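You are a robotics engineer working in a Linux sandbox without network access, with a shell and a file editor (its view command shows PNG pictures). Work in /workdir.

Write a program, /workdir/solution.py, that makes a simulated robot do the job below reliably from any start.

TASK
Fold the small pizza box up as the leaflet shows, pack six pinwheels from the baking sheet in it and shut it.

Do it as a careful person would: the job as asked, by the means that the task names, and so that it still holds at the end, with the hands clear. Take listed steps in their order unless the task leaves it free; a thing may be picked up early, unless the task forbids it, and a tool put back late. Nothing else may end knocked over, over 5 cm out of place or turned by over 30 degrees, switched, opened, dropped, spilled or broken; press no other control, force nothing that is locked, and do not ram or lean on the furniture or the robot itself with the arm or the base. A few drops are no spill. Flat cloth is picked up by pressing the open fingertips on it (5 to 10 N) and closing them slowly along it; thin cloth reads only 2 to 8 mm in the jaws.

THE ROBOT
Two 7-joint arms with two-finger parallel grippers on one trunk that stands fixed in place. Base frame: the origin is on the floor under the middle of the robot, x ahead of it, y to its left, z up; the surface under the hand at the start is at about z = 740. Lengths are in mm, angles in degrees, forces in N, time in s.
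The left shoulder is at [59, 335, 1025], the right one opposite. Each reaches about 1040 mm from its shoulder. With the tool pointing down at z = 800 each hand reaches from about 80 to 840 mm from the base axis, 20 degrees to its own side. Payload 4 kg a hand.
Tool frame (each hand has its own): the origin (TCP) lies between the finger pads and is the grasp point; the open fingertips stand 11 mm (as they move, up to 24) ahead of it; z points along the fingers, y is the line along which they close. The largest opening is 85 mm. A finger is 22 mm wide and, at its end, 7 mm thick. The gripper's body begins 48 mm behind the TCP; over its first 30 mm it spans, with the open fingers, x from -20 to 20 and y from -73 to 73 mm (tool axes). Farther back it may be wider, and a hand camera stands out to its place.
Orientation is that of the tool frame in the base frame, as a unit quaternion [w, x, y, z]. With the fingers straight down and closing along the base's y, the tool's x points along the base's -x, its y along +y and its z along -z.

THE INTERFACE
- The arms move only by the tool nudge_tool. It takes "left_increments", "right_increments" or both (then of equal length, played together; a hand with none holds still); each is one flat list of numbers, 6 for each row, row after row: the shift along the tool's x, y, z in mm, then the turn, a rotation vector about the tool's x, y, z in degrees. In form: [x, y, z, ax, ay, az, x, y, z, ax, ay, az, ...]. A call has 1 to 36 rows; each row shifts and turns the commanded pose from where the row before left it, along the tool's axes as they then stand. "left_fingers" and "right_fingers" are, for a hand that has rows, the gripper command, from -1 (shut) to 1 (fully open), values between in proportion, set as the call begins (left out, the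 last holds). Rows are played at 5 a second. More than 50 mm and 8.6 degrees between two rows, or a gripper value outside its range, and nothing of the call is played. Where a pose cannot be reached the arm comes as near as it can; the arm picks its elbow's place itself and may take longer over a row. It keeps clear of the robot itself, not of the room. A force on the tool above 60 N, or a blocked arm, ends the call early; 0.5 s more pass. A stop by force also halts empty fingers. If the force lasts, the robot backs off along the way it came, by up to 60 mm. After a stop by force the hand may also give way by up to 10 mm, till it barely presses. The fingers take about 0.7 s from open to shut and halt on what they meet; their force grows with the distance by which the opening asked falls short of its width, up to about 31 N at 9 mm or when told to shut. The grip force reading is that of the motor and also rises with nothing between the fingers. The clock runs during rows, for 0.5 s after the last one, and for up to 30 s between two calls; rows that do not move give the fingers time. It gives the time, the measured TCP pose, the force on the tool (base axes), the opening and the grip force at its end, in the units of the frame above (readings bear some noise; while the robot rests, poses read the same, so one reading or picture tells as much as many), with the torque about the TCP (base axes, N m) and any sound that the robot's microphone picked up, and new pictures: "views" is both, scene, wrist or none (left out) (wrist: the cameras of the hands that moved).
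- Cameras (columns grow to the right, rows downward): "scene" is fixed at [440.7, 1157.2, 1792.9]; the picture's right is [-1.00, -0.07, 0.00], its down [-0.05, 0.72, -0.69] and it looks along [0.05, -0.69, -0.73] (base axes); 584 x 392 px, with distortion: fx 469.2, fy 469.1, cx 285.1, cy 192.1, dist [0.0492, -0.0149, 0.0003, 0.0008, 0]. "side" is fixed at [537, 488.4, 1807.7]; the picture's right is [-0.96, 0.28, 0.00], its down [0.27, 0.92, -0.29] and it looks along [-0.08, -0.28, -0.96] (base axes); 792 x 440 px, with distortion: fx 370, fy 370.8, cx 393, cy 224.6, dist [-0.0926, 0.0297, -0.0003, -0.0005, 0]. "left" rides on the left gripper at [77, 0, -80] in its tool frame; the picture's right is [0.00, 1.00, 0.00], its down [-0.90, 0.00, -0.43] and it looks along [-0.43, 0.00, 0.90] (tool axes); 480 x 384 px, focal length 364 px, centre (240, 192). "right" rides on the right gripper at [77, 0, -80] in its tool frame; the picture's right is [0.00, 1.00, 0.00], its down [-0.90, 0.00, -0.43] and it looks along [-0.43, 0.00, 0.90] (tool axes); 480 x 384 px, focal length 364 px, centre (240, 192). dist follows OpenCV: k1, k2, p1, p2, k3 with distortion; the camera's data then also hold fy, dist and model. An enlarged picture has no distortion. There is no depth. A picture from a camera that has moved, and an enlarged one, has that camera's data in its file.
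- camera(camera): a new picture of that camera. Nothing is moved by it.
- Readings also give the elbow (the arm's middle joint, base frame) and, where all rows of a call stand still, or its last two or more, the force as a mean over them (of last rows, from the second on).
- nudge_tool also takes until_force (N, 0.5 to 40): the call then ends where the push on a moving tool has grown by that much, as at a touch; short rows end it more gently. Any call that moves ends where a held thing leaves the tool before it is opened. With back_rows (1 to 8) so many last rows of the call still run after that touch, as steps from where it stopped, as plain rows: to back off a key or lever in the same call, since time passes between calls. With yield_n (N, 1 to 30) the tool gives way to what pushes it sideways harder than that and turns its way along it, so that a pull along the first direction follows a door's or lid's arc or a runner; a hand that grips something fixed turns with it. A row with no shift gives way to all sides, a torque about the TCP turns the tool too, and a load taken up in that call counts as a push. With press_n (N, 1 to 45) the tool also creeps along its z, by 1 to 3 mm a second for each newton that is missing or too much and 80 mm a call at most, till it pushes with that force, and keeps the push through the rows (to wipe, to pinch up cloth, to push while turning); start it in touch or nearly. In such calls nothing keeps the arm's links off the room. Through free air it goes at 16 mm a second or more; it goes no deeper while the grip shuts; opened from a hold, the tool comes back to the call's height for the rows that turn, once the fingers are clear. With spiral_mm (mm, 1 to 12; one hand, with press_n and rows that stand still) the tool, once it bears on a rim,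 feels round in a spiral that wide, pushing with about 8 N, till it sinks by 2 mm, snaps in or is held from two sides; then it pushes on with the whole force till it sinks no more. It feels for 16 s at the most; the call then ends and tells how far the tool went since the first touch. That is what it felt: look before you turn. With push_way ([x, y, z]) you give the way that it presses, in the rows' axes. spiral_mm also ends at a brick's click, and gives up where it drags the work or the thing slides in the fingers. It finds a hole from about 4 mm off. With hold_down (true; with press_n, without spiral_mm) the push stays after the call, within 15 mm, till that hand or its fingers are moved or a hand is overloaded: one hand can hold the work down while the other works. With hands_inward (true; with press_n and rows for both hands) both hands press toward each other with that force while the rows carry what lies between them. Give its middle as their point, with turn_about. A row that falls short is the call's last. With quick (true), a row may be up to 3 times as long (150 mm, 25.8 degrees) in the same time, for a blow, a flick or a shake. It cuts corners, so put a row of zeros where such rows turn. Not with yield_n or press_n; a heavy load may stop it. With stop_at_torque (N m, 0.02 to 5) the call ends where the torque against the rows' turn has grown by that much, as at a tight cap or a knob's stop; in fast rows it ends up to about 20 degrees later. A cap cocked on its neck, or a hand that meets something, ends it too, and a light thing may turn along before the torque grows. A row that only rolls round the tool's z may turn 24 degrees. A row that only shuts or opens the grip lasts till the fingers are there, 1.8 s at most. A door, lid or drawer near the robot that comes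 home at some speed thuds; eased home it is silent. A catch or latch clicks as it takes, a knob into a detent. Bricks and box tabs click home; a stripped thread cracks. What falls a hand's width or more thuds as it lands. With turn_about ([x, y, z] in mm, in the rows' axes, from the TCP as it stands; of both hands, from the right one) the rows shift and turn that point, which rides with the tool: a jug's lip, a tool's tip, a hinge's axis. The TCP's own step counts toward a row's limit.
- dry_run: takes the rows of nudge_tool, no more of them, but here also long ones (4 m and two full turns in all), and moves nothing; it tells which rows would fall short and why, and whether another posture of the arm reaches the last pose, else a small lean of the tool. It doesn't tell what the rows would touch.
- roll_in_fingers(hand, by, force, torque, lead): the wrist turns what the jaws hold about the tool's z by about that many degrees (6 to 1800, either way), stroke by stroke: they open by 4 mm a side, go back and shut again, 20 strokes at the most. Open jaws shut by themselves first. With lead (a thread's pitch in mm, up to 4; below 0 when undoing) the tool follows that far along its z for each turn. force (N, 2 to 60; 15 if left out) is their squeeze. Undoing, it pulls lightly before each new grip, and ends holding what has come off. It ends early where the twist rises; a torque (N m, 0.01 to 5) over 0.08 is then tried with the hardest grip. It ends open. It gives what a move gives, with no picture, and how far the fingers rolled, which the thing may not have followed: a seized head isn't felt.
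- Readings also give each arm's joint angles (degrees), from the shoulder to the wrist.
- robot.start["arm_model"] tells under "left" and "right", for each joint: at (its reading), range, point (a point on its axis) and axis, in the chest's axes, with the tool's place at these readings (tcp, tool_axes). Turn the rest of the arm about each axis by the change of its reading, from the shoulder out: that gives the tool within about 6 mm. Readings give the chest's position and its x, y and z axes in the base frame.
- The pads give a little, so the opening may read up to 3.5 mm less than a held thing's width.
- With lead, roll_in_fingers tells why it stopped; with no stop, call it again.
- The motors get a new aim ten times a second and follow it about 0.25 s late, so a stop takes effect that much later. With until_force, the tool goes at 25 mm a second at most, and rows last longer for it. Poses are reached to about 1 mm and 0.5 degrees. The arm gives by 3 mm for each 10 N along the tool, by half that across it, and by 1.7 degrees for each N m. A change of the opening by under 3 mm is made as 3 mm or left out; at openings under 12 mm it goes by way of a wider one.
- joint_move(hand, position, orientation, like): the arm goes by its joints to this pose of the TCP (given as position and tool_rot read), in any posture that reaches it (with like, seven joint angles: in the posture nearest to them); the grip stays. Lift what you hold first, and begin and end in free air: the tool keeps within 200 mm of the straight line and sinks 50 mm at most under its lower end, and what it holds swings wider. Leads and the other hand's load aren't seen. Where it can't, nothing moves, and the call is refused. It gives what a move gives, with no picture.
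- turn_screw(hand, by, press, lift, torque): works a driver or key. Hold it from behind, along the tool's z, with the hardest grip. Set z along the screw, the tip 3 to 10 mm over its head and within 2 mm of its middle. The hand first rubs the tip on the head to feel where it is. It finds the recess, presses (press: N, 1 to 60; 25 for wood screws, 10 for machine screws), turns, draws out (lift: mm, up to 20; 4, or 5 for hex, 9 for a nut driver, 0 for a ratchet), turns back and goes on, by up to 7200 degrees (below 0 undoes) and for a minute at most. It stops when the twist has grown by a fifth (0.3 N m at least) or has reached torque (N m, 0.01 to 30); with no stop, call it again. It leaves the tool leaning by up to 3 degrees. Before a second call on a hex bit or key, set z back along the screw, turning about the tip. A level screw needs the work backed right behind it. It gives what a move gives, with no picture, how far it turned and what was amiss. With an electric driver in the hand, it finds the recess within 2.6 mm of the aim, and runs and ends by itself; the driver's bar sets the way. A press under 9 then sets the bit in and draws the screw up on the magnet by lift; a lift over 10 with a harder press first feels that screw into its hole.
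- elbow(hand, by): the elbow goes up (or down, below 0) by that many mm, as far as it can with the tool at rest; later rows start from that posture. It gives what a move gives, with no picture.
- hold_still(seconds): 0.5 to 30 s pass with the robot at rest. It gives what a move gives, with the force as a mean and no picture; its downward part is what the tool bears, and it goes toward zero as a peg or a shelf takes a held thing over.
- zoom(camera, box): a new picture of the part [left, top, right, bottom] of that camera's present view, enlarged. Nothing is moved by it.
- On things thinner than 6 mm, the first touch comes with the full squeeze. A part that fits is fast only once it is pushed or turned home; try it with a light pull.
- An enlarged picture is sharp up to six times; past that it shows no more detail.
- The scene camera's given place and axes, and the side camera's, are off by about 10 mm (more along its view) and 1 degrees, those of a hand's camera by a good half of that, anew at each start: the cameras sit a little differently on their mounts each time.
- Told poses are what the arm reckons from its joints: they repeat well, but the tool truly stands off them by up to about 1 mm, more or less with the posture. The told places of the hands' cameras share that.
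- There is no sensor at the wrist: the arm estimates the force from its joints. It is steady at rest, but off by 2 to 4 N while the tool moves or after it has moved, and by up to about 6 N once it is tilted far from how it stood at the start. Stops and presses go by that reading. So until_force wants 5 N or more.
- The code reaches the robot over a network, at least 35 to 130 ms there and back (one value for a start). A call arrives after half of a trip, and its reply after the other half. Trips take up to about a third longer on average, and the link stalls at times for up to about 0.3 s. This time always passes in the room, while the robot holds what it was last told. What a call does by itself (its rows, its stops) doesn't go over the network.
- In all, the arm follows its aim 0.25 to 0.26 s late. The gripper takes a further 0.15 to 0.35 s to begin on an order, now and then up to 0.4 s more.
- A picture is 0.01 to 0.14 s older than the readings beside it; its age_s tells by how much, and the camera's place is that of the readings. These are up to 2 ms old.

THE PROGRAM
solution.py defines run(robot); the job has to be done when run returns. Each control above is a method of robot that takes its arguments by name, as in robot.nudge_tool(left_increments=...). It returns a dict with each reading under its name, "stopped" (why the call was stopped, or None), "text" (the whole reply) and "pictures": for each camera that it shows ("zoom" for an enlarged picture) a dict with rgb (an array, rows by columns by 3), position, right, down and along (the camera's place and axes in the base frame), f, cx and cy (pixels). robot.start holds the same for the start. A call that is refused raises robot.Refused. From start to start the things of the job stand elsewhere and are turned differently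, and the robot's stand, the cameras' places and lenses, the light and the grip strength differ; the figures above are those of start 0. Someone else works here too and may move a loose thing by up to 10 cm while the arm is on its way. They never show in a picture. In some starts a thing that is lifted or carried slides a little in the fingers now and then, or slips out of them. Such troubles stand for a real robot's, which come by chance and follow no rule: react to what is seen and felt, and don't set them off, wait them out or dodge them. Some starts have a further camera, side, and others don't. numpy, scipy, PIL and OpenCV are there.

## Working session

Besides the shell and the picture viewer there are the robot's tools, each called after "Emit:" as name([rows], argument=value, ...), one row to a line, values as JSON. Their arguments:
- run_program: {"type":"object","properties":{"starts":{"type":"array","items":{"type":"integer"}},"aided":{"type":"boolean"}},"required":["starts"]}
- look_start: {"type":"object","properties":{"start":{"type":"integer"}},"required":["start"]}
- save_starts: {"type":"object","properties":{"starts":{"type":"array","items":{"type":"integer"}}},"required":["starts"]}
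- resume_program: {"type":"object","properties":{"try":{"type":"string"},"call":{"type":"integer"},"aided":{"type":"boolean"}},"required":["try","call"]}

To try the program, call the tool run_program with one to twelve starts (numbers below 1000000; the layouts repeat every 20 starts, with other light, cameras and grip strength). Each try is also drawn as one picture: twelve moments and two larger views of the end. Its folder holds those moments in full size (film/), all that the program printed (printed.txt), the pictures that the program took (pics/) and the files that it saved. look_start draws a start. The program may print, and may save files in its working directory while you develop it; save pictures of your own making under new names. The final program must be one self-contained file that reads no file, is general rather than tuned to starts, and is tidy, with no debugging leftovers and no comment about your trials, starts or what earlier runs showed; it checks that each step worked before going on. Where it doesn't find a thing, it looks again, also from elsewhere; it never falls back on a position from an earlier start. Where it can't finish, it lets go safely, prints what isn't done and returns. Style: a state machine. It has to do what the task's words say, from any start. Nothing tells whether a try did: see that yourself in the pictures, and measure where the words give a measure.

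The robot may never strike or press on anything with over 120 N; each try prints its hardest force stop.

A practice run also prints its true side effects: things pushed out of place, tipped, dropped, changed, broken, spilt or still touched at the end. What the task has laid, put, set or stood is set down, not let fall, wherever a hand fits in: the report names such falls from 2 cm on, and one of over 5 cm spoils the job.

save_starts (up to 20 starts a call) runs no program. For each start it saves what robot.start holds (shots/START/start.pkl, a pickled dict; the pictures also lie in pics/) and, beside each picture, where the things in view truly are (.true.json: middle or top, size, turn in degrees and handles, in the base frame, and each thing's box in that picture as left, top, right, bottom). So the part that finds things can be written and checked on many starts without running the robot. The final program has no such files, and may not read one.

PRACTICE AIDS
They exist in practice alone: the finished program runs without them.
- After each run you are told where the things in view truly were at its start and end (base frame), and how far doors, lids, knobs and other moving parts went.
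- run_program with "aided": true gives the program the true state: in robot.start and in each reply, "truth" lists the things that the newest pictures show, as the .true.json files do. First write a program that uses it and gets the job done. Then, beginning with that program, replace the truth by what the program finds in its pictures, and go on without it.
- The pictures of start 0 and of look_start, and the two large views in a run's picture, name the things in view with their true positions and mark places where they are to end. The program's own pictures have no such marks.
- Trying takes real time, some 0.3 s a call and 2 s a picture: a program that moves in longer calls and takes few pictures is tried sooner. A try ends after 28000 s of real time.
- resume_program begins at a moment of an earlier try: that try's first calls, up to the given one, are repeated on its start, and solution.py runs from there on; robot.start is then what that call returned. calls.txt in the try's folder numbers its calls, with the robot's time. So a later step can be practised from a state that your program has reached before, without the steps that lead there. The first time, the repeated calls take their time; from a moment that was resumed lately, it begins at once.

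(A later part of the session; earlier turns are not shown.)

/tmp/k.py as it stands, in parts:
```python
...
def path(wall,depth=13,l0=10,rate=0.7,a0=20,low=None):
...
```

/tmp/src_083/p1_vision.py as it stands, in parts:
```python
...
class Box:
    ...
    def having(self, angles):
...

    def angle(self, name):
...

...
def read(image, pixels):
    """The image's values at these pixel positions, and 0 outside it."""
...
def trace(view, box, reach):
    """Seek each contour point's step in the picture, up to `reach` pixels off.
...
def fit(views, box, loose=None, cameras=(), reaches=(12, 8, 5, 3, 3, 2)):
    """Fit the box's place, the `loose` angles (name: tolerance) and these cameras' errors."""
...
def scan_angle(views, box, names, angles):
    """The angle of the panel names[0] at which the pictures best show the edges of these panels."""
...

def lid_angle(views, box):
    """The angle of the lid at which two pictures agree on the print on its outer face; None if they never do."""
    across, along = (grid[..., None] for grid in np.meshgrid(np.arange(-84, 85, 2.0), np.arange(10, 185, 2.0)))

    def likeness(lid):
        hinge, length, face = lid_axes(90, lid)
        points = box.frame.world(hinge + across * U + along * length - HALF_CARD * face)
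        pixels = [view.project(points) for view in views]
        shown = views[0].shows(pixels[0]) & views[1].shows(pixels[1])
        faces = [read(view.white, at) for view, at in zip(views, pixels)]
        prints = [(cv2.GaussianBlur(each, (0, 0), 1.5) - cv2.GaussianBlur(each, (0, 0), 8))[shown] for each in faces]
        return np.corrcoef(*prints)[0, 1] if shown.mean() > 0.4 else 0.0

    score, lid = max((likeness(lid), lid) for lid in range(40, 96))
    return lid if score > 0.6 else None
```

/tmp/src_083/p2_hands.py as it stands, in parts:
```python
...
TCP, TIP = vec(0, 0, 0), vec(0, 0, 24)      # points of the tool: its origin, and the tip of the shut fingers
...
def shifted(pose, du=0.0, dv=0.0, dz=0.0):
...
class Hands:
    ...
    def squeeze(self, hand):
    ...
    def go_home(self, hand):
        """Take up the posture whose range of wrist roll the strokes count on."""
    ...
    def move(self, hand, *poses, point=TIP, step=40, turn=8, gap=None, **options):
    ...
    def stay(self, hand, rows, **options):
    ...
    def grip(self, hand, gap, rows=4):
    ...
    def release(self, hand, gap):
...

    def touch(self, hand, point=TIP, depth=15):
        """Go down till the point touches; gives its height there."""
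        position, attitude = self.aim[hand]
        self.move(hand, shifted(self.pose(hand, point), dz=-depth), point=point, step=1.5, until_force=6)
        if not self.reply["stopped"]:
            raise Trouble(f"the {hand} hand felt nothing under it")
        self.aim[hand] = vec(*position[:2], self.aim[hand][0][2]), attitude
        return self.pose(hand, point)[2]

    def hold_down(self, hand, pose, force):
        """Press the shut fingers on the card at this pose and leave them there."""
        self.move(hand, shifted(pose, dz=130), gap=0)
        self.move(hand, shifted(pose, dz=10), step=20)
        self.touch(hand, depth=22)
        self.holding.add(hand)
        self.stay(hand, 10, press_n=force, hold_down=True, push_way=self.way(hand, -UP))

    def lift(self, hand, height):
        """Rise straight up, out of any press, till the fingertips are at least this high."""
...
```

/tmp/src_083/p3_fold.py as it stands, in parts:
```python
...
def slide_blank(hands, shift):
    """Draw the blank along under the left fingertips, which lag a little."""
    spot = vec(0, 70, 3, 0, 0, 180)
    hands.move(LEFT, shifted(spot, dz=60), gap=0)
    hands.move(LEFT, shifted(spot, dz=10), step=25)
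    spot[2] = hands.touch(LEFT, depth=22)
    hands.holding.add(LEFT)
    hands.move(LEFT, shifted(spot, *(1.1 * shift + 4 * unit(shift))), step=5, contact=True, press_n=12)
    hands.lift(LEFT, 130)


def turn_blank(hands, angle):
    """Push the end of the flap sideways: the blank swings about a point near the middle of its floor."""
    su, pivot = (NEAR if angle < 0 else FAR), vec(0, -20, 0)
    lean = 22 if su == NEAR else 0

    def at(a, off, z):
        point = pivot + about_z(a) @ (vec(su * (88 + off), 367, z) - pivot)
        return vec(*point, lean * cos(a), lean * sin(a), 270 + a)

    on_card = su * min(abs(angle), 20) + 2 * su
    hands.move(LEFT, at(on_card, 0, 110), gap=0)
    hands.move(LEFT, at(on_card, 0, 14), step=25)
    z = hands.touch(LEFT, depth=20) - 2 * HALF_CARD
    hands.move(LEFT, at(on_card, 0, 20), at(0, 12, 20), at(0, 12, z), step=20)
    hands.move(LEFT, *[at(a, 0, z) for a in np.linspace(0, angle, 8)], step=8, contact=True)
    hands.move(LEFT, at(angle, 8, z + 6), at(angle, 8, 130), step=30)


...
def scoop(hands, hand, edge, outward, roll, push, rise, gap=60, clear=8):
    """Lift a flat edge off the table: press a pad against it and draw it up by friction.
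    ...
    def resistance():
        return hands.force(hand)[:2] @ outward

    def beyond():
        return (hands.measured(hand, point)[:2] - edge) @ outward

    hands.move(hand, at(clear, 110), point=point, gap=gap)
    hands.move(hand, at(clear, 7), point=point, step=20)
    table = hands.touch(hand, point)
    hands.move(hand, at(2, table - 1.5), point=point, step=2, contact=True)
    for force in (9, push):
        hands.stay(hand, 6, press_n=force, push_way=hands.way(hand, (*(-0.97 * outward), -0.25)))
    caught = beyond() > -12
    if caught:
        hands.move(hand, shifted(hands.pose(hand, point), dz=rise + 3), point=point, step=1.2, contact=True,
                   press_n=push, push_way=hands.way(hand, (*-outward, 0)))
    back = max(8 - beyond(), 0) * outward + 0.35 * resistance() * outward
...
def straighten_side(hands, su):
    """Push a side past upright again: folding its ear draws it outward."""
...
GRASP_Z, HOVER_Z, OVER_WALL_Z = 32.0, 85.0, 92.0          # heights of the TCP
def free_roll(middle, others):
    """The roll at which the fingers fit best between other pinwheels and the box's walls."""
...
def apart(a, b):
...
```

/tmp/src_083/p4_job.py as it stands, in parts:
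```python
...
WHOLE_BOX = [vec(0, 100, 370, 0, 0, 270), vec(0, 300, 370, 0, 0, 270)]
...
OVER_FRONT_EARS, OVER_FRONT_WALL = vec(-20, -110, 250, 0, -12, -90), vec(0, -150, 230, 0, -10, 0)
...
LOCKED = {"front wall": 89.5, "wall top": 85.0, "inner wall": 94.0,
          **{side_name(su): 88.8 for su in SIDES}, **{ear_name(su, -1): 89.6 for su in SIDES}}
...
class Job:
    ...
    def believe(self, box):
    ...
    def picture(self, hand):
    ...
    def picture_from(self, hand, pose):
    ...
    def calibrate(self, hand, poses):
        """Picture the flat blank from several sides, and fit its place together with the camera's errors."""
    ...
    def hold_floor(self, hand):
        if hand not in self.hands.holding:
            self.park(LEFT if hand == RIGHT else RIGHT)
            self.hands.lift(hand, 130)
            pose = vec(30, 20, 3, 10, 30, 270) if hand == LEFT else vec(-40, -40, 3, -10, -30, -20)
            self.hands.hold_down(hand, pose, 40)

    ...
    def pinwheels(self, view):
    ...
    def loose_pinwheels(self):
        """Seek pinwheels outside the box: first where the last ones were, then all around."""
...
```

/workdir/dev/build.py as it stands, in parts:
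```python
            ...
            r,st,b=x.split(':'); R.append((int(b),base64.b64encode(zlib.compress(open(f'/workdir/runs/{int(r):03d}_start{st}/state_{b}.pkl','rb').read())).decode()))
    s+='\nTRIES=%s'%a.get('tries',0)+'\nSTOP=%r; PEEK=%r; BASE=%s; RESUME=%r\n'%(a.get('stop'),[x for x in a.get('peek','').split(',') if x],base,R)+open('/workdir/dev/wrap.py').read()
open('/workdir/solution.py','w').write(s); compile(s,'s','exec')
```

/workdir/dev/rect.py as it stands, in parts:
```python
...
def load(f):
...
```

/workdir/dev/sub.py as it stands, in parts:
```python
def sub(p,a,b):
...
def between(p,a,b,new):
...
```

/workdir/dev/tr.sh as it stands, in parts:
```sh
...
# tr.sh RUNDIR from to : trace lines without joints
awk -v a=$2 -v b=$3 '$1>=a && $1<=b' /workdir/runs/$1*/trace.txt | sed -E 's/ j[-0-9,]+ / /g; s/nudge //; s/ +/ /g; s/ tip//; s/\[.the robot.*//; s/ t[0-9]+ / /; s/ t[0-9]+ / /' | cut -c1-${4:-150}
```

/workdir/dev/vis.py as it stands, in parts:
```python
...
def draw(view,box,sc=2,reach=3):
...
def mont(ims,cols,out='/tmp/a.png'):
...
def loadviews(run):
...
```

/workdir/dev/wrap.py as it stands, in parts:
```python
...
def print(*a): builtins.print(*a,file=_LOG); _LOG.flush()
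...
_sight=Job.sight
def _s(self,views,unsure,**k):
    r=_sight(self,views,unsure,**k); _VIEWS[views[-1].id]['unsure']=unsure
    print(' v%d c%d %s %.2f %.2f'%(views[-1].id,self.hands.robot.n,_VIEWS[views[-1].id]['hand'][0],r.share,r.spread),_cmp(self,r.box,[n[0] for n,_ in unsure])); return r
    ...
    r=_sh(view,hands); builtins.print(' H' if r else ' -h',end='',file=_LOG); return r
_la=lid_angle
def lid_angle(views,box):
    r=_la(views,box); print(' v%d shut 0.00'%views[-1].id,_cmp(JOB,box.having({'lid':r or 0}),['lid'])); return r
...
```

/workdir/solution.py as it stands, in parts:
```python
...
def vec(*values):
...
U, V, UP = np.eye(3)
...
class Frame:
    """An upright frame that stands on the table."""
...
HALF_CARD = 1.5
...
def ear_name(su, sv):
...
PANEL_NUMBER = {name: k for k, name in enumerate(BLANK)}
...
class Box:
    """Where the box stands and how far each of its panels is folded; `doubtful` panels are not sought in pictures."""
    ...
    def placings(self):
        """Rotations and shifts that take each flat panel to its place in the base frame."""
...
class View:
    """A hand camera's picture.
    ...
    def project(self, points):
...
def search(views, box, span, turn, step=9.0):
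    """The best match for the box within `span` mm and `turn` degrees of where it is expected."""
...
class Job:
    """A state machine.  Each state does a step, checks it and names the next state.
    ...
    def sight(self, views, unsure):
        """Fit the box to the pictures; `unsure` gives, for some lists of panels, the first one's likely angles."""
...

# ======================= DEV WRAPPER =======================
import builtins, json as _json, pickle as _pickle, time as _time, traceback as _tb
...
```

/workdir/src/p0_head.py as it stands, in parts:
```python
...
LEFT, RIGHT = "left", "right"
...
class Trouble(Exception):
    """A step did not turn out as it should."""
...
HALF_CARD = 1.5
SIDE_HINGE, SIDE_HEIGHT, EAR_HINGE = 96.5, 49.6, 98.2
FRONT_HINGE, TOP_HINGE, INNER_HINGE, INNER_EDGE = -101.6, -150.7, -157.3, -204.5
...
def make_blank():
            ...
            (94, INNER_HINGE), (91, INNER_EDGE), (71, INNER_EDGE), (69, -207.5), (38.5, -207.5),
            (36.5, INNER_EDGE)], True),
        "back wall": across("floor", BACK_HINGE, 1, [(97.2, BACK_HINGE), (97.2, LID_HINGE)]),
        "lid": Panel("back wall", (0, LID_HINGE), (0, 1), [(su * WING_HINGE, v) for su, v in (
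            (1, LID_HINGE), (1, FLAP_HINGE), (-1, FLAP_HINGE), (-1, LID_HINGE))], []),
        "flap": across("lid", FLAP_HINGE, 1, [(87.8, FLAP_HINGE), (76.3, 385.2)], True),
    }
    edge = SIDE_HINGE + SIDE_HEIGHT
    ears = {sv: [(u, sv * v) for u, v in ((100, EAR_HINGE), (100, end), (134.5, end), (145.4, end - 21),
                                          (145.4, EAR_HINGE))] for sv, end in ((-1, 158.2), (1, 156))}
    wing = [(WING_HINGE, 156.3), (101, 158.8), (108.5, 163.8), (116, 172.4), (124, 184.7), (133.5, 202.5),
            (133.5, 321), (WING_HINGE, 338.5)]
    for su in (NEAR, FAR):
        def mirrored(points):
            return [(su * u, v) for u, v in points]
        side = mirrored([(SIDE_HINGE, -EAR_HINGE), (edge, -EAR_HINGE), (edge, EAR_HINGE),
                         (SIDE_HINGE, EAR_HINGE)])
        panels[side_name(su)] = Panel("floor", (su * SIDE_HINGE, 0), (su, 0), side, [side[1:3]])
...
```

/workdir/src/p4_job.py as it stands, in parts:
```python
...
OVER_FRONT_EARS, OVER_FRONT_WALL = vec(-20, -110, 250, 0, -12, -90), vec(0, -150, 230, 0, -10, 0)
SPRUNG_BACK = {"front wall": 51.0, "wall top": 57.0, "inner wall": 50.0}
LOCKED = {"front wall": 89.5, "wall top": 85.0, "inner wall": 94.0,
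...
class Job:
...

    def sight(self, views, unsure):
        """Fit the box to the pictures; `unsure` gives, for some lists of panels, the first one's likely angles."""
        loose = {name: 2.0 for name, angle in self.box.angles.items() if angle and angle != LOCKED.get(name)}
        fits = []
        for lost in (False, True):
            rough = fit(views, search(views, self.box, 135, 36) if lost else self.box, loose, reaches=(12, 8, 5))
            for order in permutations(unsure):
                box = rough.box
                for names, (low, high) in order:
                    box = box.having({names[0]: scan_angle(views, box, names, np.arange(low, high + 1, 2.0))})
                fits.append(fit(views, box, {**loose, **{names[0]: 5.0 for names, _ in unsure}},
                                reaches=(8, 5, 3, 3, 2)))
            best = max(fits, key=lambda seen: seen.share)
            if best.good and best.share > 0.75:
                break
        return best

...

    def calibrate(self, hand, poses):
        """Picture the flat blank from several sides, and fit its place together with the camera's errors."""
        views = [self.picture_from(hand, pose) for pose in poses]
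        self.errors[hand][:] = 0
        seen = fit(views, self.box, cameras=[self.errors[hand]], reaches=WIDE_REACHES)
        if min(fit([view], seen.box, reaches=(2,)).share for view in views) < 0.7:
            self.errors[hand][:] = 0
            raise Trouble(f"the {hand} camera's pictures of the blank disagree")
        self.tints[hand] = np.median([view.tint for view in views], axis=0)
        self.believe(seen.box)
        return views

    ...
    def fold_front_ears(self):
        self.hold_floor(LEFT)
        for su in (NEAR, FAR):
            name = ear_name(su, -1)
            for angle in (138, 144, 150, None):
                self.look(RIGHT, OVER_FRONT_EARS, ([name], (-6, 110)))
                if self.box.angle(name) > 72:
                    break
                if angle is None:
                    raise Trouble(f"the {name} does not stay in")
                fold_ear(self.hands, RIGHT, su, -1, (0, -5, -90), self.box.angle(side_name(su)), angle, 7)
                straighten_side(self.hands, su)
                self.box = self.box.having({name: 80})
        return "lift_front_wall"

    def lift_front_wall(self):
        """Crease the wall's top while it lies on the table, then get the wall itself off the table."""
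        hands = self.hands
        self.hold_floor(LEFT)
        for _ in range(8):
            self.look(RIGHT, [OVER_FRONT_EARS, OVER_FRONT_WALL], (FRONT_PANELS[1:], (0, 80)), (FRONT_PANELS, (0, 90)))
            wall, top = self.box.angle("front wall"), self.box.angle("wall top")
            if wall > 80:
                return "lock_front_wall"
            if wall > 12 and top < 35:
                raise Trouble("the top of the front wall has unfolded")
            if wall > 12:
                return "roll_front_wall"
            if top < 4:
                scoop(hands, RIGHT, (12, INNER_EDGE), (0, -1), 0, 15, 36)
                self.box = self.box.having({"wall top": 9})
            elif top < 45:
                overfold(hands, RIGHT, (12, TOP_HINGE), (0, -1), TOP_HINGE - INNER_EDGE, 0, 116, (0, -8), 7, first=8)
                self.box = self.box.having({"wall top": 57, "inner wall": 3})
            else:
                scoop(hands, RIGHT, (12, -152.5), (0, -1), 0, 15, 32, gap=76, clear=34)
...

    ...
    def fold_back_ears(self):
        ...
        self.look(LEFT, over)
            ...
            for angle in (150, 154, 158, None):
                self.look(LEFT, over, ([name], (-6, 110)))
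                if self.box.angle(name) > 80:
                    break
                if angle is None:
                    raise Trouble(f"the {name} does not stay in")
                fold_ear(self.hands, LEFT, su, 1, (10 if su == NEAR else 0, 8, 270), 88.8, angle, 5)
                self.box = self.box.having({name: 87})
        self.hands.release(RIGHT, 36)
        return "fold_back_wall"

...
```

```bash
cd /workdir; t(){ awk -v a=$2 -v b=$3 '$1>=a && $1<=b && $2=="nudge"' runs/084_start$1/trace.txt | sed -E 's/nudge t[0-9]+ //; s/ j[-0-9,]+//; s/(NS|FS|NBE|FBE|FFE|NFE)=[-0-9]+ ?//g' | cut -c1-110; echo; }; echo 102 fail; t 102 207 215; t 102 221 229; echo 102 ok; t 102 336 345; echo 104 fail;  t 104 141 150; t 104 277 286; t 104 307 316; echo 103 ok; n=$(grep "== lift_front" runs/084_start103/log.txt | awk '{print $4}'); t 103 $((n+7)) $((n+16))
```

```text
102 fail
207 r tip 12.9 -181.8 107.4 F 2 -3 2 g60.5 f0 e1  box 554,154,741 y12 t0 
208 r tip 12.4 -182.4 4.9 F 2 -1 4 g60.5 f0 e1  box 554,154,741 y12 t0 
209 r tip 12.5 -182.8 4.6 F 1 -2 4 g60.5 f0 e15  box 554,154,741 y12 t0 
210 r tip 12.0 -177.0 2.1 F 3 -2 2 g60.5 f0 e1  box 554,154,741 y12 t0 
211 r tip 12.6 -165.6 -0.0 F 2 -3 2 g60.5 f0 e11  box 554,154,741 y12 t0 
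212 r tip 13.4 -152.8 -0.9 F 1 -7 9 g61.2 f4 e24  box 554,154,741 y12 t0 
213 r tip 11.9 -181.3 4.8 F 2 -1 1 g60.5 f0 e28  box 554,154,741 y12 t0 
214 r tip 12.2 -181.5 131.2 F 2 -2 -1 g60.5 f0 e1  box 554,154,741 y12 t0 
215 r tip -20.4 -111.0 250.1 F 3 -1 2 g85.2 f0 e1  box 554,154,741 y12 t0 

221 r tip 12.3 -182.5 108.1 F 3 -0 1 g60.5 f0 e1  box 554,154,741 y12 t0 
222 r tip 12.7 -180.8 5.3 F 3 -3 2 g60.5 f0 e2  box 554,154,741 y12 t0 
223 r tip 12.7 -181.5 4.7 F 3 -2 2 g60.5 f0 e15  box 554,154,741 y12 t0 
224 r tip 13.0 -175.6 2.1 F 1 -3 1 g60.5 f0 e2  box 554,154,741 y12 t0 
225 r tip 12.4 -166.1 0.1 F 2 -3 3 g60.5 f0 e11  box 554,154,741 y12 t0 
226 r tip 13.8 -152.4 -0.6 F 2 -7 8 g61.2 f3 e24  box 554,154,741 y12 t0 
227 r tip 12.0 -182.0 6.0 F 3 -0 0 g60.5 f0 e27  box 554,154,741 y12 t0 
228 r tip 11.7 -182.4 129.5 F 3 -1 1 g60.5 f0 e1  box 554,154,741 y12 t0 
229 r tip -19.3 -109.9 250.0 F 2 -3 -0 g85.2 f0 e1  box 553,154,741 y12 t0 

102 ok
336 r tip 10.9 -182.4 105.7 F 3 -3 2 g60.5 f0 e2  box 549,154,741 y12 t0 
337 r tip 10.7 -183.6 4.1 F 2 -2 5 g60.5 f1 e2  box 549,154,741 y12 t0 
338 r tip 10.1 -183.2 -0.6 F 0 -1 4 g60.5 f1 e10  box 549,154,741 y12 t0 
339 r tip 10.9 -178.8 -0.8 F 0 -4 5 g60.7 f2 e3  box 549,154,741 y12 t0 
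340 r tip 10.5 -173.8 -3.5 F -0 -8 6 g61.2 f4 e3  box 549,154,741 y12 t0 
341 r tip 10.9 -173.0 -4.2 F -1 -13 8 g62.4 f7 e4  box 549,154,741 y12 t0 
342 r tip 11.3 -157.9 35.2 F 1 -10 4 g61.9 f6 e19  box 550,154,741 y12 t0 IW=15 WT=27 FW=3 
343 r tip 10.7 -177.4 33.9 F 2 -1 -1 g60.5 f0 e27  box 550,154,741 y12 t0 WT=8 
344 r tip 10.5 -176.8 130.2 F 0 -2 1 g60.5 f0 e1  box 550,154,741 y12 t0 WT=8 
345 r tip -19.9 -108.7 249.0 F 2 -2 0 g85.2 f0 e2  box 550,154,741 y12 t0 

104 fail
141 r tip 12.4 -181.5 109.2 F 1 -2 3 g60.3 f0 e2  box 458,168,741 y-1 t0 
142 r tip 11.7 -180.5 5.4 F 0 -1 3 g60.3 f0 e2  box 458,168,741 y-1 t0 
143 r tip 11.7 -180.5 -1.5 F -0 -1 4 g60.3 f0 e9  box 458,168,741 y-1 t0 
144 r tip 12.9 -176.4 -1.9 F -1 -4 6 g61.2 f2 e1  box 458,168,741 y-1 t0 
145 r tip 13.0 -172.5 -2.2 F -0 -6 8 g61.5 f3 e4  box 458,168,741 y-1 t0 
146 r tip 12.9 -170.9 -2.9 F -3 -12 10 g63.6 f7 e6  box 458,168,741 y-1 t0 
147 r tip 12.8 -160.8 32.8 F -1 -13 3 g63.3 f6 e16  box 458,169,741 y-1 t0 IW=13 WT=14 FW=8 
148 r tip 12.2 -179.7 34.1 F 1 -0 3 g60.3 f0 e23  box 458,169,741 y-1 t0 
149 r tip 11.7 -180.0 129.3 F -1 0 0 g60.3 f0 e1  box 458,169,741 y-1 t0 
150 r tip -19.6 -110.5 249.4 F 1 0 2 g85.2 f0 e1  box 458,169,741 y-1 t0 

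277 r tip 10.9 -183.2 107.5 F 0 -2 2 g60.3 f0 e1  box 454,169,741 y-2 t0 
278 r tip 10.6 -183.6 4.6 F -1 0 2 g60.3 f0 e2  box 454,169,741 y-2 t0 
279 r tip 11.3 -183.2 -1.4 F -1 -0 2 g60.3 f1 e9  box 455,169,741 y-2 t0 
280 r tip 11.1 -178.4 -1.9 F -1 -4 5 g61.2 f2 e2  box 455,169,741 y-2 t0 
281 r tip 11.8 -172.6 -2.2 F -1 -6 7 g61.5 f3 e4  box 455,169,741 y-2 t0 
282 r tip 12.3 -170.7 -3.1 F -1 -12 11 g63.9 f8 e6  box 455,169,741 y-2 t0 
283 r tip 12.1 -160.3 32.5 F 1 -13 3 g63.6 f7 e17  box 455,169,741 y-2 t0 IW=14 WT=15 FW=6 
284 r tip 10.7 -178.7 33.3 F 1 -1 1 g60.3 f0 e24  box 455,169,741 y-2 t0 
285 r tip 11.0 -178.7 130.9 F -2 -4 1 g60.3 f0 e1  box 455,169,741 y-2 t0 
286 r tip -19.7 -109.7 250.0 F -0 -1 2 g85.2 f0 e0  box 455,169,741 y-2 t0 

307 r tip 12.0 -183.5 107.3 F 0 0 1 g60.3 f0 e1  box 457,170,741 y-2 t0 
308 r tip 11.4 -182.3 4.2 F 2 -2 2 g60.3 f0 e1  box 457,170,741 y-2 t0 
309 r tip 11.0 -182.1 -1.4 F 0 -2 2 g60.3 f0 e9  box 457,170,741 y-2 t0 
310 r tip 12.1 -177.1 -1.7 F 1 -5 4 g61.2 f2 e2  box 457,170,741 y-2 t0 
311 r tip 12.3 -174.0 -2.2 F 1 -7 7 g62.1 f3 e2  box 457,170,741 y-2 t0 
312 r tip 12.9 -171.0 -2.7 F 1 -12 10 g63.6 f6 e6  box 457,170,741 y-2 t0 
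313 r tip 12.7 -158.3 33.8 F -1 -12 3 g63.6 f6 e18  box 457,170,741 y-2 t0 IW=15 WT=22 FW=4 
314 r tip 11.5 -179.0 34.0 F 1 1 1 g60.3 f0 e25  box 457,170,741 y-2 t0 WT=5 
315 r tip 12.1 -179.7 130.3 F 1 -2 1 g60.3 f0 e1  box 457,170,741 y-2 t0 WT=5 
316 r tip -19.6 -110.0 250.4 F 2 -3 1 g85.2 f0 e1  box 457,170,741 y-2 t0 

103 ok
159 r tip 10.0 -181.9 109.1 F 1 0 -0 g60.4 f0 e3  box 422,261,741 y3 t0 
160 r tip 10.0 -182.2 5.9 F -0 1 0 g60.4 f0 e2  box 422,261,741 y3 t0 
161 r tip 9.5 -181.8 -2.3 F 0 1 -1 g60.4 f0 e9  box 421,261,741 y3 t0 
162 r tip 10.2 -176.8 -2.5 F -1 -1 3 g60.9 f2 e2  box 421,261,741 y3 t0 
163 r tip 11.0 -173.0 -3.0 F 0 -7 8 g62.1 f6 e4  box 421,261,741 y3 t0 
164 r tip 10.9 -172.5 -4.0 F -1 -12 9 g62.7 f9 e5  box 421,261,741 y3 t0 
165 r tip 11.2 -158.6 32.6 F -1 -11 3 g62.1 f6 e18  box 422,261,741 y3 t0 IW=15 WT=26 FW=2 
166 r tip 9.9 -179.7 32.4 F 1 2 -1 g60.4 f0 e24  box 421,261,741 y3 t0 WT=7 
167 r tip 9.8 -179.3 130.2 F 1 1 -0 g60.4 f0 e0  box 421,261,741 y3 t0 WT=7 
168 r tip -18.6 -110.0 250.1 F 0 1 -2 g85.2 f0 e2  box 421,261,741 y3 t0 
```

```bash
cd /workdir; cat > /tmp/t.py <<'EOF'
exec(open('/workdir/dev/vis.py').read())
R=loadviews('84:110')
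ims=[]
for i in (21,22,23,32):
    r=R[i]; B=r['B'].having({'near front ear':78}); v=r['view']
    s=fit([v],B,{'near front ear':3.0,'near side':2.0},reaches=(5,3,2)); print(i,s.share,s.box.angle('near front ear'),s.box.angle('near side'),s.panel_shares.get('near front ear'))
    ims.append(draw(v,s.box,sc=1.3) if i!=32 else cv2.resize(v.rgb,None,fx=1.3,fy=1.3).clip(0,255).astype(np.uint8))
mont(ims,2)
EOF
python3 /tmp/t.py; awk '$1>=343 && $1<=354' runs/084_start103/trace.txt | sed -E 's/ j[-0-9,]+//; s/ box.*//' | cut -c1-110
```

```text
21 0.8671328671328671 79.94938833137036 85.32329337651923 0.5555555555555556
22 0.9829059829059829 78.0 85.71026124609865 None
23 0.8636363636363636 80.39662500060787 85.35773311887196 0.47058823529411764
32 0.9829059829059829 78.0 85.91082208156551 None
343 nudge t685 r tip 11.4 -194.6 7.9 F 0 -1 1 g62.4 f0 e1 
344 nudge t687 r tip 11.4 -194.6 8.0 F 0 -0 1 g44.4 f1 e1 
345 nudge t688 r tip 11.4 -194.7 8.0 F 0 -0 1 g44.4 f1 e1 
346 nudge t689 r tip 11.4 -194.7 8.0 F 0 -0 1 g49.6 f0 e1 
347 nudge t690 r tip 11.4 -194.7 8.0 F 0 -1 1 g44.9 f0 e1 
348 nudge t691 r tip 11.4 -194.7 8.0 F 0 -1 1 g48.8 f0 e1 
349 nudge t693 r tip 11.4 -194.7 8.4 F 0 -1 1 g42.0 f26 e1 
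350 nudge t694 r tip 11.4 -194.7 8.4 F 0 -1 1 g44.4 f1 e1 
351 nudge t695 r tip 12.3 -193.4 8.5 F 0 -0 0 g43.5 f0 e1 
352 nudge t698 r tip 11.6 -193.1 39.2 F 1 2 -0 g43.5 f0 e1 
353 nudge t698 r tip 11.8 -193.3 39.4 F 1 1 -0 g43.5 f0 e1 
354 camer t698 
```

View /tmp/a.png

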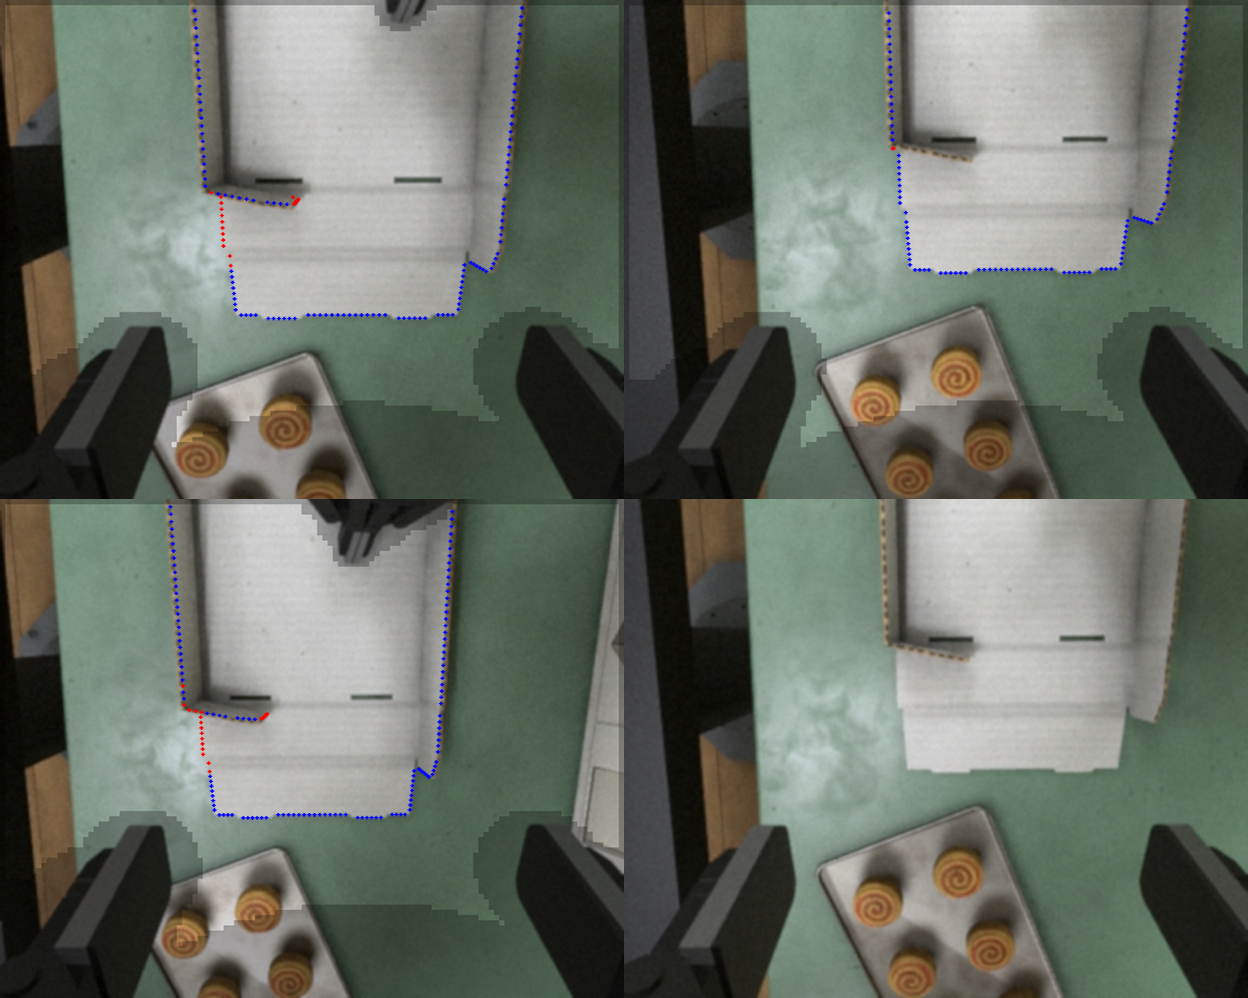

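```bash
cd /workdir; cat > /tmp/ears.py <<'EOF'
exec(open('/workdir/dev/vis.py').read())
import os,re
out=[]
for d in sorted(glob.glob('/workdir/runs/0[678][0-9]_*')):
    n=int(os.path.basename(d)[:3])
    if n<68 or not os.path.exists(d+'/views.pkl'): continue
    R=pickle.load(open(d+'/views.pkl','rb')); L=open(d+'/log.txt').read()
    for i,r in enumerate(R):
        u=r.get('unsure')
        if u and len(u)==1 and len(u[0][0])==1 and 'ear' in u[0][0][0]:
            name=u[0][0][0]; ab=''.join(w[0] for w in name.split()).upper()
            m=re.search(r' v%d c.* %s=(-?\d+)/'%(i,ab),L)
            t=r['T'].get(name,{}).get('now')
            out.append(dict(r,run=os.path.basename(d),i=i,name=name,old=m and int(m.group(1)),true=t,T=None,P=None))
pickle.dump(out,open('/tmp/ears.pkl','wb')); print(len(out))
EOF
python3 /tmp/ears.py; cat > /tmp/t.py <<'EOF'
exec(open('/workdir/dev/vis.py').read())
exec(open('/workdir/solution.py').read().split('# ======================= DEV')[0])
E=pickle.load(open('/tmp/ears.pkl','rb'))
def ear_angle(view,box,su,sv):
    name=ear_name(su,sv); k=PANEL_NUMBER[name]
    edge=np.array([(su*145.4,sv*v,HALF_CARD) for v in range(106,137)])
    def brown(angle):
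        rot,sh=box.having({name:angle}).placings()
        best=-99
        for off in (-2,-1,0,1,2):
            r,g,b=np.moveaxis(read(view.rgb,view.project((edge+UP*vec(off-4,off,off+4)[:,None,None])@rot[k].T+sh[k])),-1,0)
            t=((r-b)/(r+b+20)).mean(axis=1)
            best=max(best,t[1]-(t[0]+t[2])/2-0.002*off*off)
        return best
    A=np.arange(-20,131,2); S=np.array([brown(a) for a in A]); j=S.argmax()
    return A[j],S[j],S[abs(A-A[j])>20].max()
rows=[]
for r in E:
    s=dict(r['shot']); s['rgb']=cv2.imdecode(s['rgb'],1); v=View(s,r['error'].copy(),r['balls'],r.get('tint')); B=Box(Frame(*[r['box'][0][k] for k in('x','y','yaw')]),r['box'][1])
    j=Job.__new__(Job); j.box=replace(B,doubtful=[r['name']]); seen=j.sight([v],())
    a,s1,s2=ear_angle(v,seen.box,-1 if 'near' in r['name'] else 1,-1 if 'front' in r['name'] else 1)
    rows.append((r['run'],r['i'],r['name'],r['true'],r['old'],a,s1,s2,seen.share))
pickle.dump(rows,open('/tmp/rows.pkl','wb'))
for name in sorted({x[2] for x in rows}):
  for folded in(0,1):
    X=[x for x in rows if x[2]==name and ((x[3] if x[3] is not None else x[4] or 0)>40)==folded]; K=[x for x in X if x[3] is not None]
    e=np.array([x[5]-x[3] for x in K] or [0]); o=np.array([x[4]-x[3] for x in K if x[4] is not None] or [0])
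    print(name,folded,len(X),len(K),'new err %.1f..%.1f sd %.1f'%(e.min(),e.max(),e.std()),'old %.0f..%.0f'%(o.min(),o.max()),'ang',min(x[5] for x in X),max(x[5] for x in X),'score min %.3f med %.3f second max %.3f'%(min(x[6] for x in X),np.median([x[6] for x in X]),max(x[7] for x in X)))
EOF
time python3 /tmp/t.py
```

```text
335
far back ear 0 30 0 new err 0.0..0.0 sd 0.0 old 0..0 ang -6 2 score min 0.119 med 0.156 second max 0.004
far back ear 1 30 30 new err -2.4..1.1 sd 1.1 old -1..0 ang 82 88 score min 0.097 med 0.131 second max 0.009
far front ear 0 33 33 new err -1.4..1.4 sd 1.0 old -0..1 ang -6 0 score min 0.133 med 0.148 second max 0.005
far front ear 1 33 33 new err -0.8..2.9 sd 0.8 old 0..2 ang 78 82 score min 0.110 med 0.145 second max 0.005
near back ear 0 31 0 new err 0.0..0.0 sd 0.0 old 0..0 ang -6 0 score min 0.086 med 0.127 second max 0.010
near back ear 1 30 7 new err -2.1..1.2 sd 1.3 old -1..-0 ang 82 86 score min 0.094 med 0.116 second max 0.016
near front ear 0 33 0 new err 0.0..0.0 sd 0.0 old 0..0 ang -8 0 score min 0.105 med 0.140 second max 0.007
near front ear 1 43 43 new err -1.4..1.8 sd 0.9 old -70..19 ang 78 82 score min 0.086 med 0.134 second max 0.013
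near wing 0 32 0 new err 0.0..0.0 sd 0.0 old 0..0 ang 80 84 score min 0.047 med 0.062 second max 0.018
near wing 1 40 0 new err 0.0..0.0 sd 0.0 old 0..0 ang 80 84 score min 0.047 med 0.062 second max 0.017
real	0m50.608s
user	0m50.592s
sys	0m0.244s
```

```bash
cd /workdir; cat > /tmp/g.py <<'EOF'
import re,glob,sys
for d in sorted(glob.glob('/workdir/runs/%s_*'%sys.argv[1])):
    L=open(d+'/log.txt').read(); a=int(re.search(r'== pack call (\d+)',L).group(1)); b=int(re.search(r'== shut_wings call (\d+)',L).group(1))
    seq=[];cur=[]
    for l in open(d+'/trace.txt'):
        m=re.match(r'(\d+) nudge t(\d+) r tip (\S+) (\S+) (\S+) F.* g(\S+) f(\d+)',l)
        if not m or not a<int(m.group(1))<b: continue
        z,g,f=float(m.group(5)),float(m.group(6)),int(m.group(7))
        if z<11 and float(m.group(4))<-105 and g<55:
            if g<46.5: cur.append('%.1f/%d'%(g,f))
        elif cur: seq.append(' '.join(cur)); cur=[]
    print(d[-3:],' | '.join(seq))
EOF
python3 /tmp/g.py 084
```

```text
102 44.9/1 44.9/0 44.4/1 44.4/1 | 44.4/0 43.9/1 43.9/1 | 44.9/0 44.4/2 44.4/2 | 43.9/0 43.9/0 43.7/1 43.7/1 43.2/2 43.2/1 | 44.4/1 44.4/1 44.4/1 44.4/1 43.9/2 43.9/1 | 44.4/1 44.4/1 44.4/0 43.9/2 43.9/2
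103 44.4/1 44.4/1 44.9/0 42.0/26 44.4/1 43.5/0 | 44.9/1 44.9/1 44.9/0 44.0/1 44.0/1 43.5/2 43.5/2 | 44.4/1 44.4/0 44.0/1 44.0/2 | 44.4/0 44.0/1 44.0/1 44.0/0 44.0/0 42.8/0 42.8/0 42.0/1 42.0/0 41.7/1 41.7/2 | 44.9/1 44.9/0 44.4/1 44.4/1 | 44.4/1 44.4/0 44.4/1 44.0/1 44.0/2
104 44.7/0 44.4/1 44.4/2 | 44.7/0 44.4/1 44.4/1 44.1/2 44.1/1 | 44.4/1 44.4/2 44.4/2 | 44.1/0 44.4/0 43.5/1 43.5/1 43.5/2 | 44.4/0 44.1/1 44.1/1 | 44.4/1 44.7/1 44.7/0 44.4/2 44.4/2
105 43.9/0 43.9/0 43.7/1 43.7/1 43.7/2 | 44.4/0 44.4/1 44.4/1 43.9/2 43.9/1 | 44.4/1 44.4/0 43.9/1 43.9/1 43.7/2 43.7/2 | 44.4/0 44.4/0 43.9/1 43.9/1 43.7/1 43.7/1 | 44.9/1 44.9/1 44.4/1 43.9/1 43.9/2 | 44.4/2 44.4/1
106 44.4/1 44.4/1 44.4/0 44.4/1 44.4/1 44.1/2 44.1/2 | 44.4/0 44.4/0 43.0/0 42.3/0 42.3/0 41.3/0 41.3/0 40.2/0 45.1/0 40.2/0 45.1/0 39.2/0 44.4/0 38.5/0 44.4/0 38.5/0 43.0/0 37.1/0 42.3/0 37.1/0 42.3/0 | 44.8/0 44.4/1 44.4/1 | 44.8/0 44.4/1 44.4/1 44.4/2 44.4/2 | 44.4/0 44.4/0 44.1/1 44.1/1 43.8/2 43.8/2 | 44.8/0 44.4/2 44.4/1 | 44.4/1 44.4/1 44.4/1 44.4/0 44.4/3 44.1/3 44.1/2
107 44.5/0 44.0/1 44.0/1 | 44.5/1 44.5/1 44.5/2 44.5/2 | 44.5/1 44.5/1 | 44.5/0 44.5/0 44.0/1 44.0/1 43.5/2 43.5/2 | 44.5/0 44.0/2 44.0/2 | 44.0/1 44.5/1 44.5/2
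108 44.8/0 44.3/2 44.3/1 | 44.3/0 44.0/2 44.0/1 | 44.3/1 44.3/1 44.0/1 44.0/2 | 44.3/1 44.3/1 | 44.3/1 44.3/0 44.3/0 44.0/1 44.0/1 | 44.3/1 44.3/0 44.8/1 44.0/1 44.3/1 44.3/1 44.0/2 44.0/2
109 44.8/1 44.8/1 | 44.8/0 44.5/2 44.5/2 | 44.5/1 44.5/0 44.5/0 43.7/2 43.7/1 | 44.5/0 44.1/2 44.1/2 | 44.5/0 43.7/1 44.1/1 44.1/1 43.3/2 43.3/2 | 44.5/1 44.5/0 44.8/0 44.5/1 44.5/2
110 44.5/1 44.5/1 44.5/1 44.9/0 44.1/2 44.1/1 | 44.1/0 44.1/0 43.7/1 43.3/2 43.3/2 | 44.5/2 44.5/1 | 44.5/0 43.7/1 44.1/1 44.1/1 43.3/2 43.3/1 | 44.5/0 44.1/2 44.1/2 | 44.5/1 44.5/1
111 44.9/0 44.4/2 44.4/1 | 44.4/1 44.4/1 44.9/1 44.4/2 44.4/2 | 44.0/0 44.0/0 43.6/1 43.6/1 | 44.4/0 44.4/0 43.6/2 43.6/1 | 44.4/0 44.0/2 44.0/2 | 44.4/0 44.0/2 44.0/1
112 44.4/0 43.8/1 43.8/1 44.1/1 44.1/1 43.8/2 43.8/2 | 44.4/0 44.1/1 44.1/2 | 44.4/1 44.4/1 | 44.4/0 44.4/0 44.1/1 44.1/2 | 44.4/0 44.1/1 44.1/1 | 44.1/1 44.1/0 44.4/1 44.4/2
113 44.4/0 44.4/0 43.7/1 43.3/1 43.3/2 | 44.0/0 44.0/0 43.7/1 43.7/1 | 44.8/1 44.8/1 44.4/1 44.4/1 | 44.4/1 44.4/1 44.4/1 44.0/1 44.0/2 | 44.8/1 44.0/1 44.0/1 | 44.0/0 44.0/0 43.3/1 43.3/1 43.7/0 42.9/0 42.9/0 41.4/0 41.4/0 41.1/1 45.9/0 40.3/1 40.3/1
```

```bash
cd /workdir; cat > /tmp/e.py <<'EOF'
exec(open('/workdir/dev/sub.py').read())
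p='src/p2_hands.py'
between(p,'    def touch(self, hand, point=TIP, depth=15):','    def hold_down','''    def touch(self, hand, height, point=TIP):
        """Go down till the point touches what is expected at this height; gives the height at which it does.

        The force reading can jump as the arm starts, so a stop well above that height does not count.
        """
        position, attitude = self.aim[hand]
        for _ in range(4):
            pose = self.pose(hand, point)
            self.move(hand, shifted(pose, dz=height - 10 - pose[2]), point=point, step=1.5, until_force=6)
            if not self.reply["stopped"]:
                break
            self.aim[hand] = vec(*position[:2], self.aim[hand][0][2]), attitude
            if self.pose(hand, point)[2] < height + 3.5:
                return self.pose(hand, point)[2]
        raise Trouble(f"the {hand} hand did not feel the table where it should be")

''')
sub(p,'self.touch(hand, depth=22)','self.touch(hand, pose[2] + 2)')
p='src/p3_fold.py'
sub(p,'hands.touch(LEFT, depth=22)','hands.touch(LEFT, 2 * HALF_CARD)')
sub(p,'hands.touch(LEFT, depth=20)','hands.touch(LEFT, 2 * HALF_CARD + 2)')
sub(p,'hands.touch(hand, point)','hands.touch(hand, 0, point)')
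p='src/p1_vision.py'
sub(p,'def lid_angle(views, box):','''def ear_angle(view, box, su, sv):
    """The angle at which an ear's upper edge lies on a line of brown cut card; None if there is no such line."""
    name = ear_name(su, sv)
    edge = np.array([(su * EAR_EDGE, sv * v, HALF_CARD) for v in range(106, 137)])
    lines = edge + np.arange(-6, 7)[:, None, None] * UP

    def ridge(angle):
        rotation, shift = (each[PANEL_NUMBER[name]] for each in box.having({name: angle}).placings())
        red, _, blue = np.moveaxis(read(view.rgb, view.project(lines @ rotation.T + shift)), -1, 0)
        brown = np.mean((red - blue) / (red + blue + 20), axis=1)
        return np.max(brown[4:-4] - (brown[:-8] + brown[8:]) / 2 - 0.002 * np.arange(-2, 3) ** 2)

    score, angle = max((ridge(angle), angle) for angle in range(-20, 131, 2))
    return angle if score > 0.035 else None


def lid_angle(views, box):''')
p='src/p0_head.py'
sub(p,'SIDE_HINGE, SIDE_HEIGHT, EAR_HINGE = 96.5, 49.6, 98.2','SIDE_HINGE, SIDE_HEIGHT, EAR_HINGE, EAR_EDGE = 96.5, 49.6, 98.2, 145.4')
sub(p,'''(134.5, end), (145.4, end - 21),
                                          (145.4, EAR_HINGE))]''','''(134.5, end), (EAR_EDGE, end - 21),
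                                          (EAR_EDGE, EAR_HINGE))]''')
p='src/p4_job.py'
sub(p,'SPRUNG_BACK = {','ELSEWHERE = [(0, 0, 0), (-40, -30, 30), (30, 20, 50)]\nSPRUNG_BACK = {')
between(p,'    def sight(self, views, unsure):','    def calibrate(self','''    def sight(self, views, unsure, doubtful):
        """Fit the box to the pictures; `unsure` gives, for some lists of panels, the first one's likely angles."""
        expected = replace(self.box, doubtful=doubtful)
        loose = {name: 2.0 for name, angle in expected.angles.items() if angle and angle != LOCKED.get(name)}
        fits = []
        for lost in (False, True):
            rough = fit(views, search(views, expected, 135, 36) if lost else expected, loose, reaches=(12, 8, 5))
            for order in permutations(unsure):
                box = rough.box
                for names, (low, high) in order:
                    box = box.having({names[0]: scan_angle(views, box, names, np.arange(low, high + 1, 2.0))})
                fits.append(fit(views, box, {**loose, **{names[0]: 5.0 for names, _ in unsure}},
                                reaches=(8, 5, 3, 3, 2)))
            best = max(fits, key=lambda seen: seen.share)
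            if best.good and best.share > 0.75:
                break
        return best

    def look(self, hand, poses, *unsure, doubtful=()):
        """From one or two poses, find the box and the angles in `unsure`; looks from elsewhere if need be."""
        views = []
        for shift in ELSEWHERE:
            views += [self.picture_from(hand, shifted(pose, *shift)) for pose in np.atleast_2d(poses)]
            seen = self.sight(views[-2:], unsure, doubtful)
            if seen.good and all(max(seen.panel_shares.get(name, 0) for name in names) > 0.4 for names, _ in unsure):
                self.believe(replace(seen.box, doubtful=()))
                return views[-1]
        raise Trouble("the box could not be made out")

    def look_at_ear(self, hand, pose, su, sv):
        name = ear_name(su, sv)
        for shift in ELSEWHERE:
            angle = ear_angle(self.look(hand, shifted(pose, *shift), doubtful=[name]), self.box, su, sv)
            if angle is not None:
                self.box = self.box.having({name: angle})
                return angle
        raise Trouble(f"the {name} could not be made out")

    def find_box_again(self, doubtful):
        for hand in (RIGHT, LEFT):
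            with suppress(Trouble):
                self.hands.go_home(hand)
        self.look(LEFT, WHOLE_BOX, doubtful=doubtful)

''')
sub(p,'''            angle = ear_angle(self.look(hand, shifted(pose, *shift), doubtful=[name]), self.box, su, sv)
''','''            view = self.look(hand, shifted(pose, *shift), doubtful=[name])
            angle = ear_angle(view, self.box, su, sv)
''')
sub(p,'''                self.look(RIGHT, OVER_FRONT_EARS, ([name], (-6, 110)))
                if self.box.angle(name) > 72:
''','''                if self.look_at_ear(RIGHT, OVER_FRONT_EARS, su, -1) > 72:
''')
sub(p,'''                self.look(LEFT, over, ([name], (-6, 110)))
                if self.box.angle(name) > 80:
''','''                if self.look_at_ear(LEFT, over, su, 1) > 79:
''')
sub(p,'''                straighten_side(self.hands, su)
                self.box = self.box.having({name: 80})
''','''                straighten_side(self.hands, su)
''')
sub(p,'''88.8, angle, 5)
                self.box = self.box.having({name: 87})
''','''88.8, angle, 5)
''')
sub(p,'''            if top < 4:
                scoop(hands, RIGHT, (12, INNER_EDGE), (0, -1), 0, 15, 36)
                self.box = self.box.having({"wall top": 9})
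''','''            if top < 5:
                scoop(hands, RIGHT, (12, INNER_EDGE), (0, -1), 0, 15, 42)
                self.box = self.box.having({"wall top": 12})
''')
p='dev/wrap.py'
sub(p,'''def _s(self,views,unsure,**k):
    r=_sight(self,views,unsure,**k)''','''def _s(self,views,unsure,*a):
    r=_sight(self,views,unsure,*a)''')
sub(p,'_la=lid_angle\n','''_ea=ear_angle
def ear_angle(view,box,su,sv):
    r=_ea(view,box,su,sv); print('  ear',r); return r
_la=lid_angle
''')
EOF
python3 /tmp/e.py
echo "touch heights (TIP z) by kind in run 084:"; python3 - <<'EOF'
import re,glob,collections
K=collections.defaultdict(list)
for d in glob.glob('/workdir/runs/084_*'):
    P=None
    for l in open(d+'/trace.txt'):
        m=re.match(r'(\d+) nudge t(\d+) (.) tip (\S+) (\S+) (\S+) F.* g(\S+) f(\d+) e(\d+)',l)
        if not m: continue
        x=[float(m.group(k)) for k in(4,5,6,7,9)]
        if P and P[0]==m.group(3) and abs(P[1][0]-x[0])<3 and abs(P[1][1]-x[1])<3 and 3<P[1][2]<17 and x[4]>5 and P[1][4]<4 and x[2]<P[1][2]+.5:
            K[(m.group(3),round(x[0],-1) if abs(x[1])<250 else 99,round(x[1]/25)*25 if abs(x[1])<250 else 367,round(x[3],-1))].append(x[2])
        P=(m.group(3),x)
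for k,v in sorted(K.items()): print(k,len(v),min(v),sorted(v)[len(v)//2],sorted(v)[-3:])
EOF
```

```text
touch heights (TIP z) by kind in run 084:
('l', -0.0, 75, 0.0) 18 2.5 2.8 [3.0, 3.0, 3.0]
('l', 30.0, 25, 0.0) 16 8.3 8.6 [8.8, 8.9, 8.9]
('l', 99, 367, 0.0) 13 2.5 4.1 [4.4, 4.5, 4.6]
('l', 120.0, 0, 60.0) 7 -2.7 -2.4 [-2.3, -2.3, -2.0]
('l', 130.0, 0, 60.0) 4 -2.8 -2.6 [-2.6, -2.6, -2.5]
('r', -120.0, 0, 60.0) 12 -3.1 -2.3 [-1.8, -1.7, -1.6]
('r', -40.0, -50, 0.0) 11 4.0 4.9 [5.1, 5.4, 5.7]
('r', 10.0, -175, 60.0) 34 -2.8 -1.5 [4.8, 5.0, 5.2]
```

```bash
cd /workdir; cat > /tmp/e.py <<'EOF'
exec(open('/workdir/dev/sub.py').read())
p='src/p2_hands.py'
sub(p,'''        self.move(hand, shifted(pose, dz=10), step=20)
        self.touch(hand, pose[2] + 2)''','''        self.move(hand, shifted(pose, dz=8), step=20)
        self.touch(hand, pose[2])''')
sub('src/p3_fold.py','hands.touch(LEFT, 2 * HALF_CARD + 2)','hands.touch(LEFT, 2 * HALF_CARD)')
sub('src/p4_job.py','vec(30, 20, 3, 10, 30, 270) if hand == LEFT else vec(-40, -40, 3, -10, -30, -20)','vec(30, 20, 8.5, 10, 30, 270) if hand == LEFT else vec(-40, -40, 5, -10, -30, -20)')
EOF
python3 /tmp/e.py
cat > dev/exp.py <<'EOF'
def _close(h,gap):
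    h.grip(RIGHT,gap+5,1); h.grip(RIGHT,gap,3); o=[(h.gap(RIGHT),h.squeeze(RIGHT))]
    for _ in range(2): h.stay(RIGHT,1); o.append((h.gap(RIGHT),h.squeeze(RIGHT)))
    print('G %.1f'%gap,' '.join('%.1f/%.1f'%x for x in o)); return np.mean([x[1] for x in o])
def _pack(self):
    h=self.hands; h.lift(RIGHT,130); h.move(RIGHT,vec(0,-220,200,0,0,0))
    for rep in range(2):
        print('free')
        for g in np.arange(45,42.5,-0.2): _close(h,g)
    P=self.loose_pinwheels()
    for m in P:
        roll=free_roll(m,[o for o in P if o is not m])
        h.lift(RIGHT,70); h.move(RIGHT,vec(*m[:2],110,0,0,roll),point=TCP,gap=62)
        seen=self.pinwheels(self.picture(RIGHT)); mm=min(seen,key=lambda e:apart(e,m))
        g=vec(*mm[:2],GRASP_Z,0,0,roll); h.move(RIGHT,shifted(g,dz=30),g,point=TCP,step=15); print('pinwheel')
        for gap in np.arange(45,41.5,-0.2):
            if _close(h,gap)>3.2: break
        h.release(RIGHT,60)
    return 'done'
Job.pack=_pack
EOF
grep "== pack" runs/084_start103/log.txt; n=$(grep "== pack" runs/084_start103/log.txt | awk '{print $4}'); python3 dev/build.py exp resume=84:103:$n
```

```text
== pack call 332 t674 real1180
```

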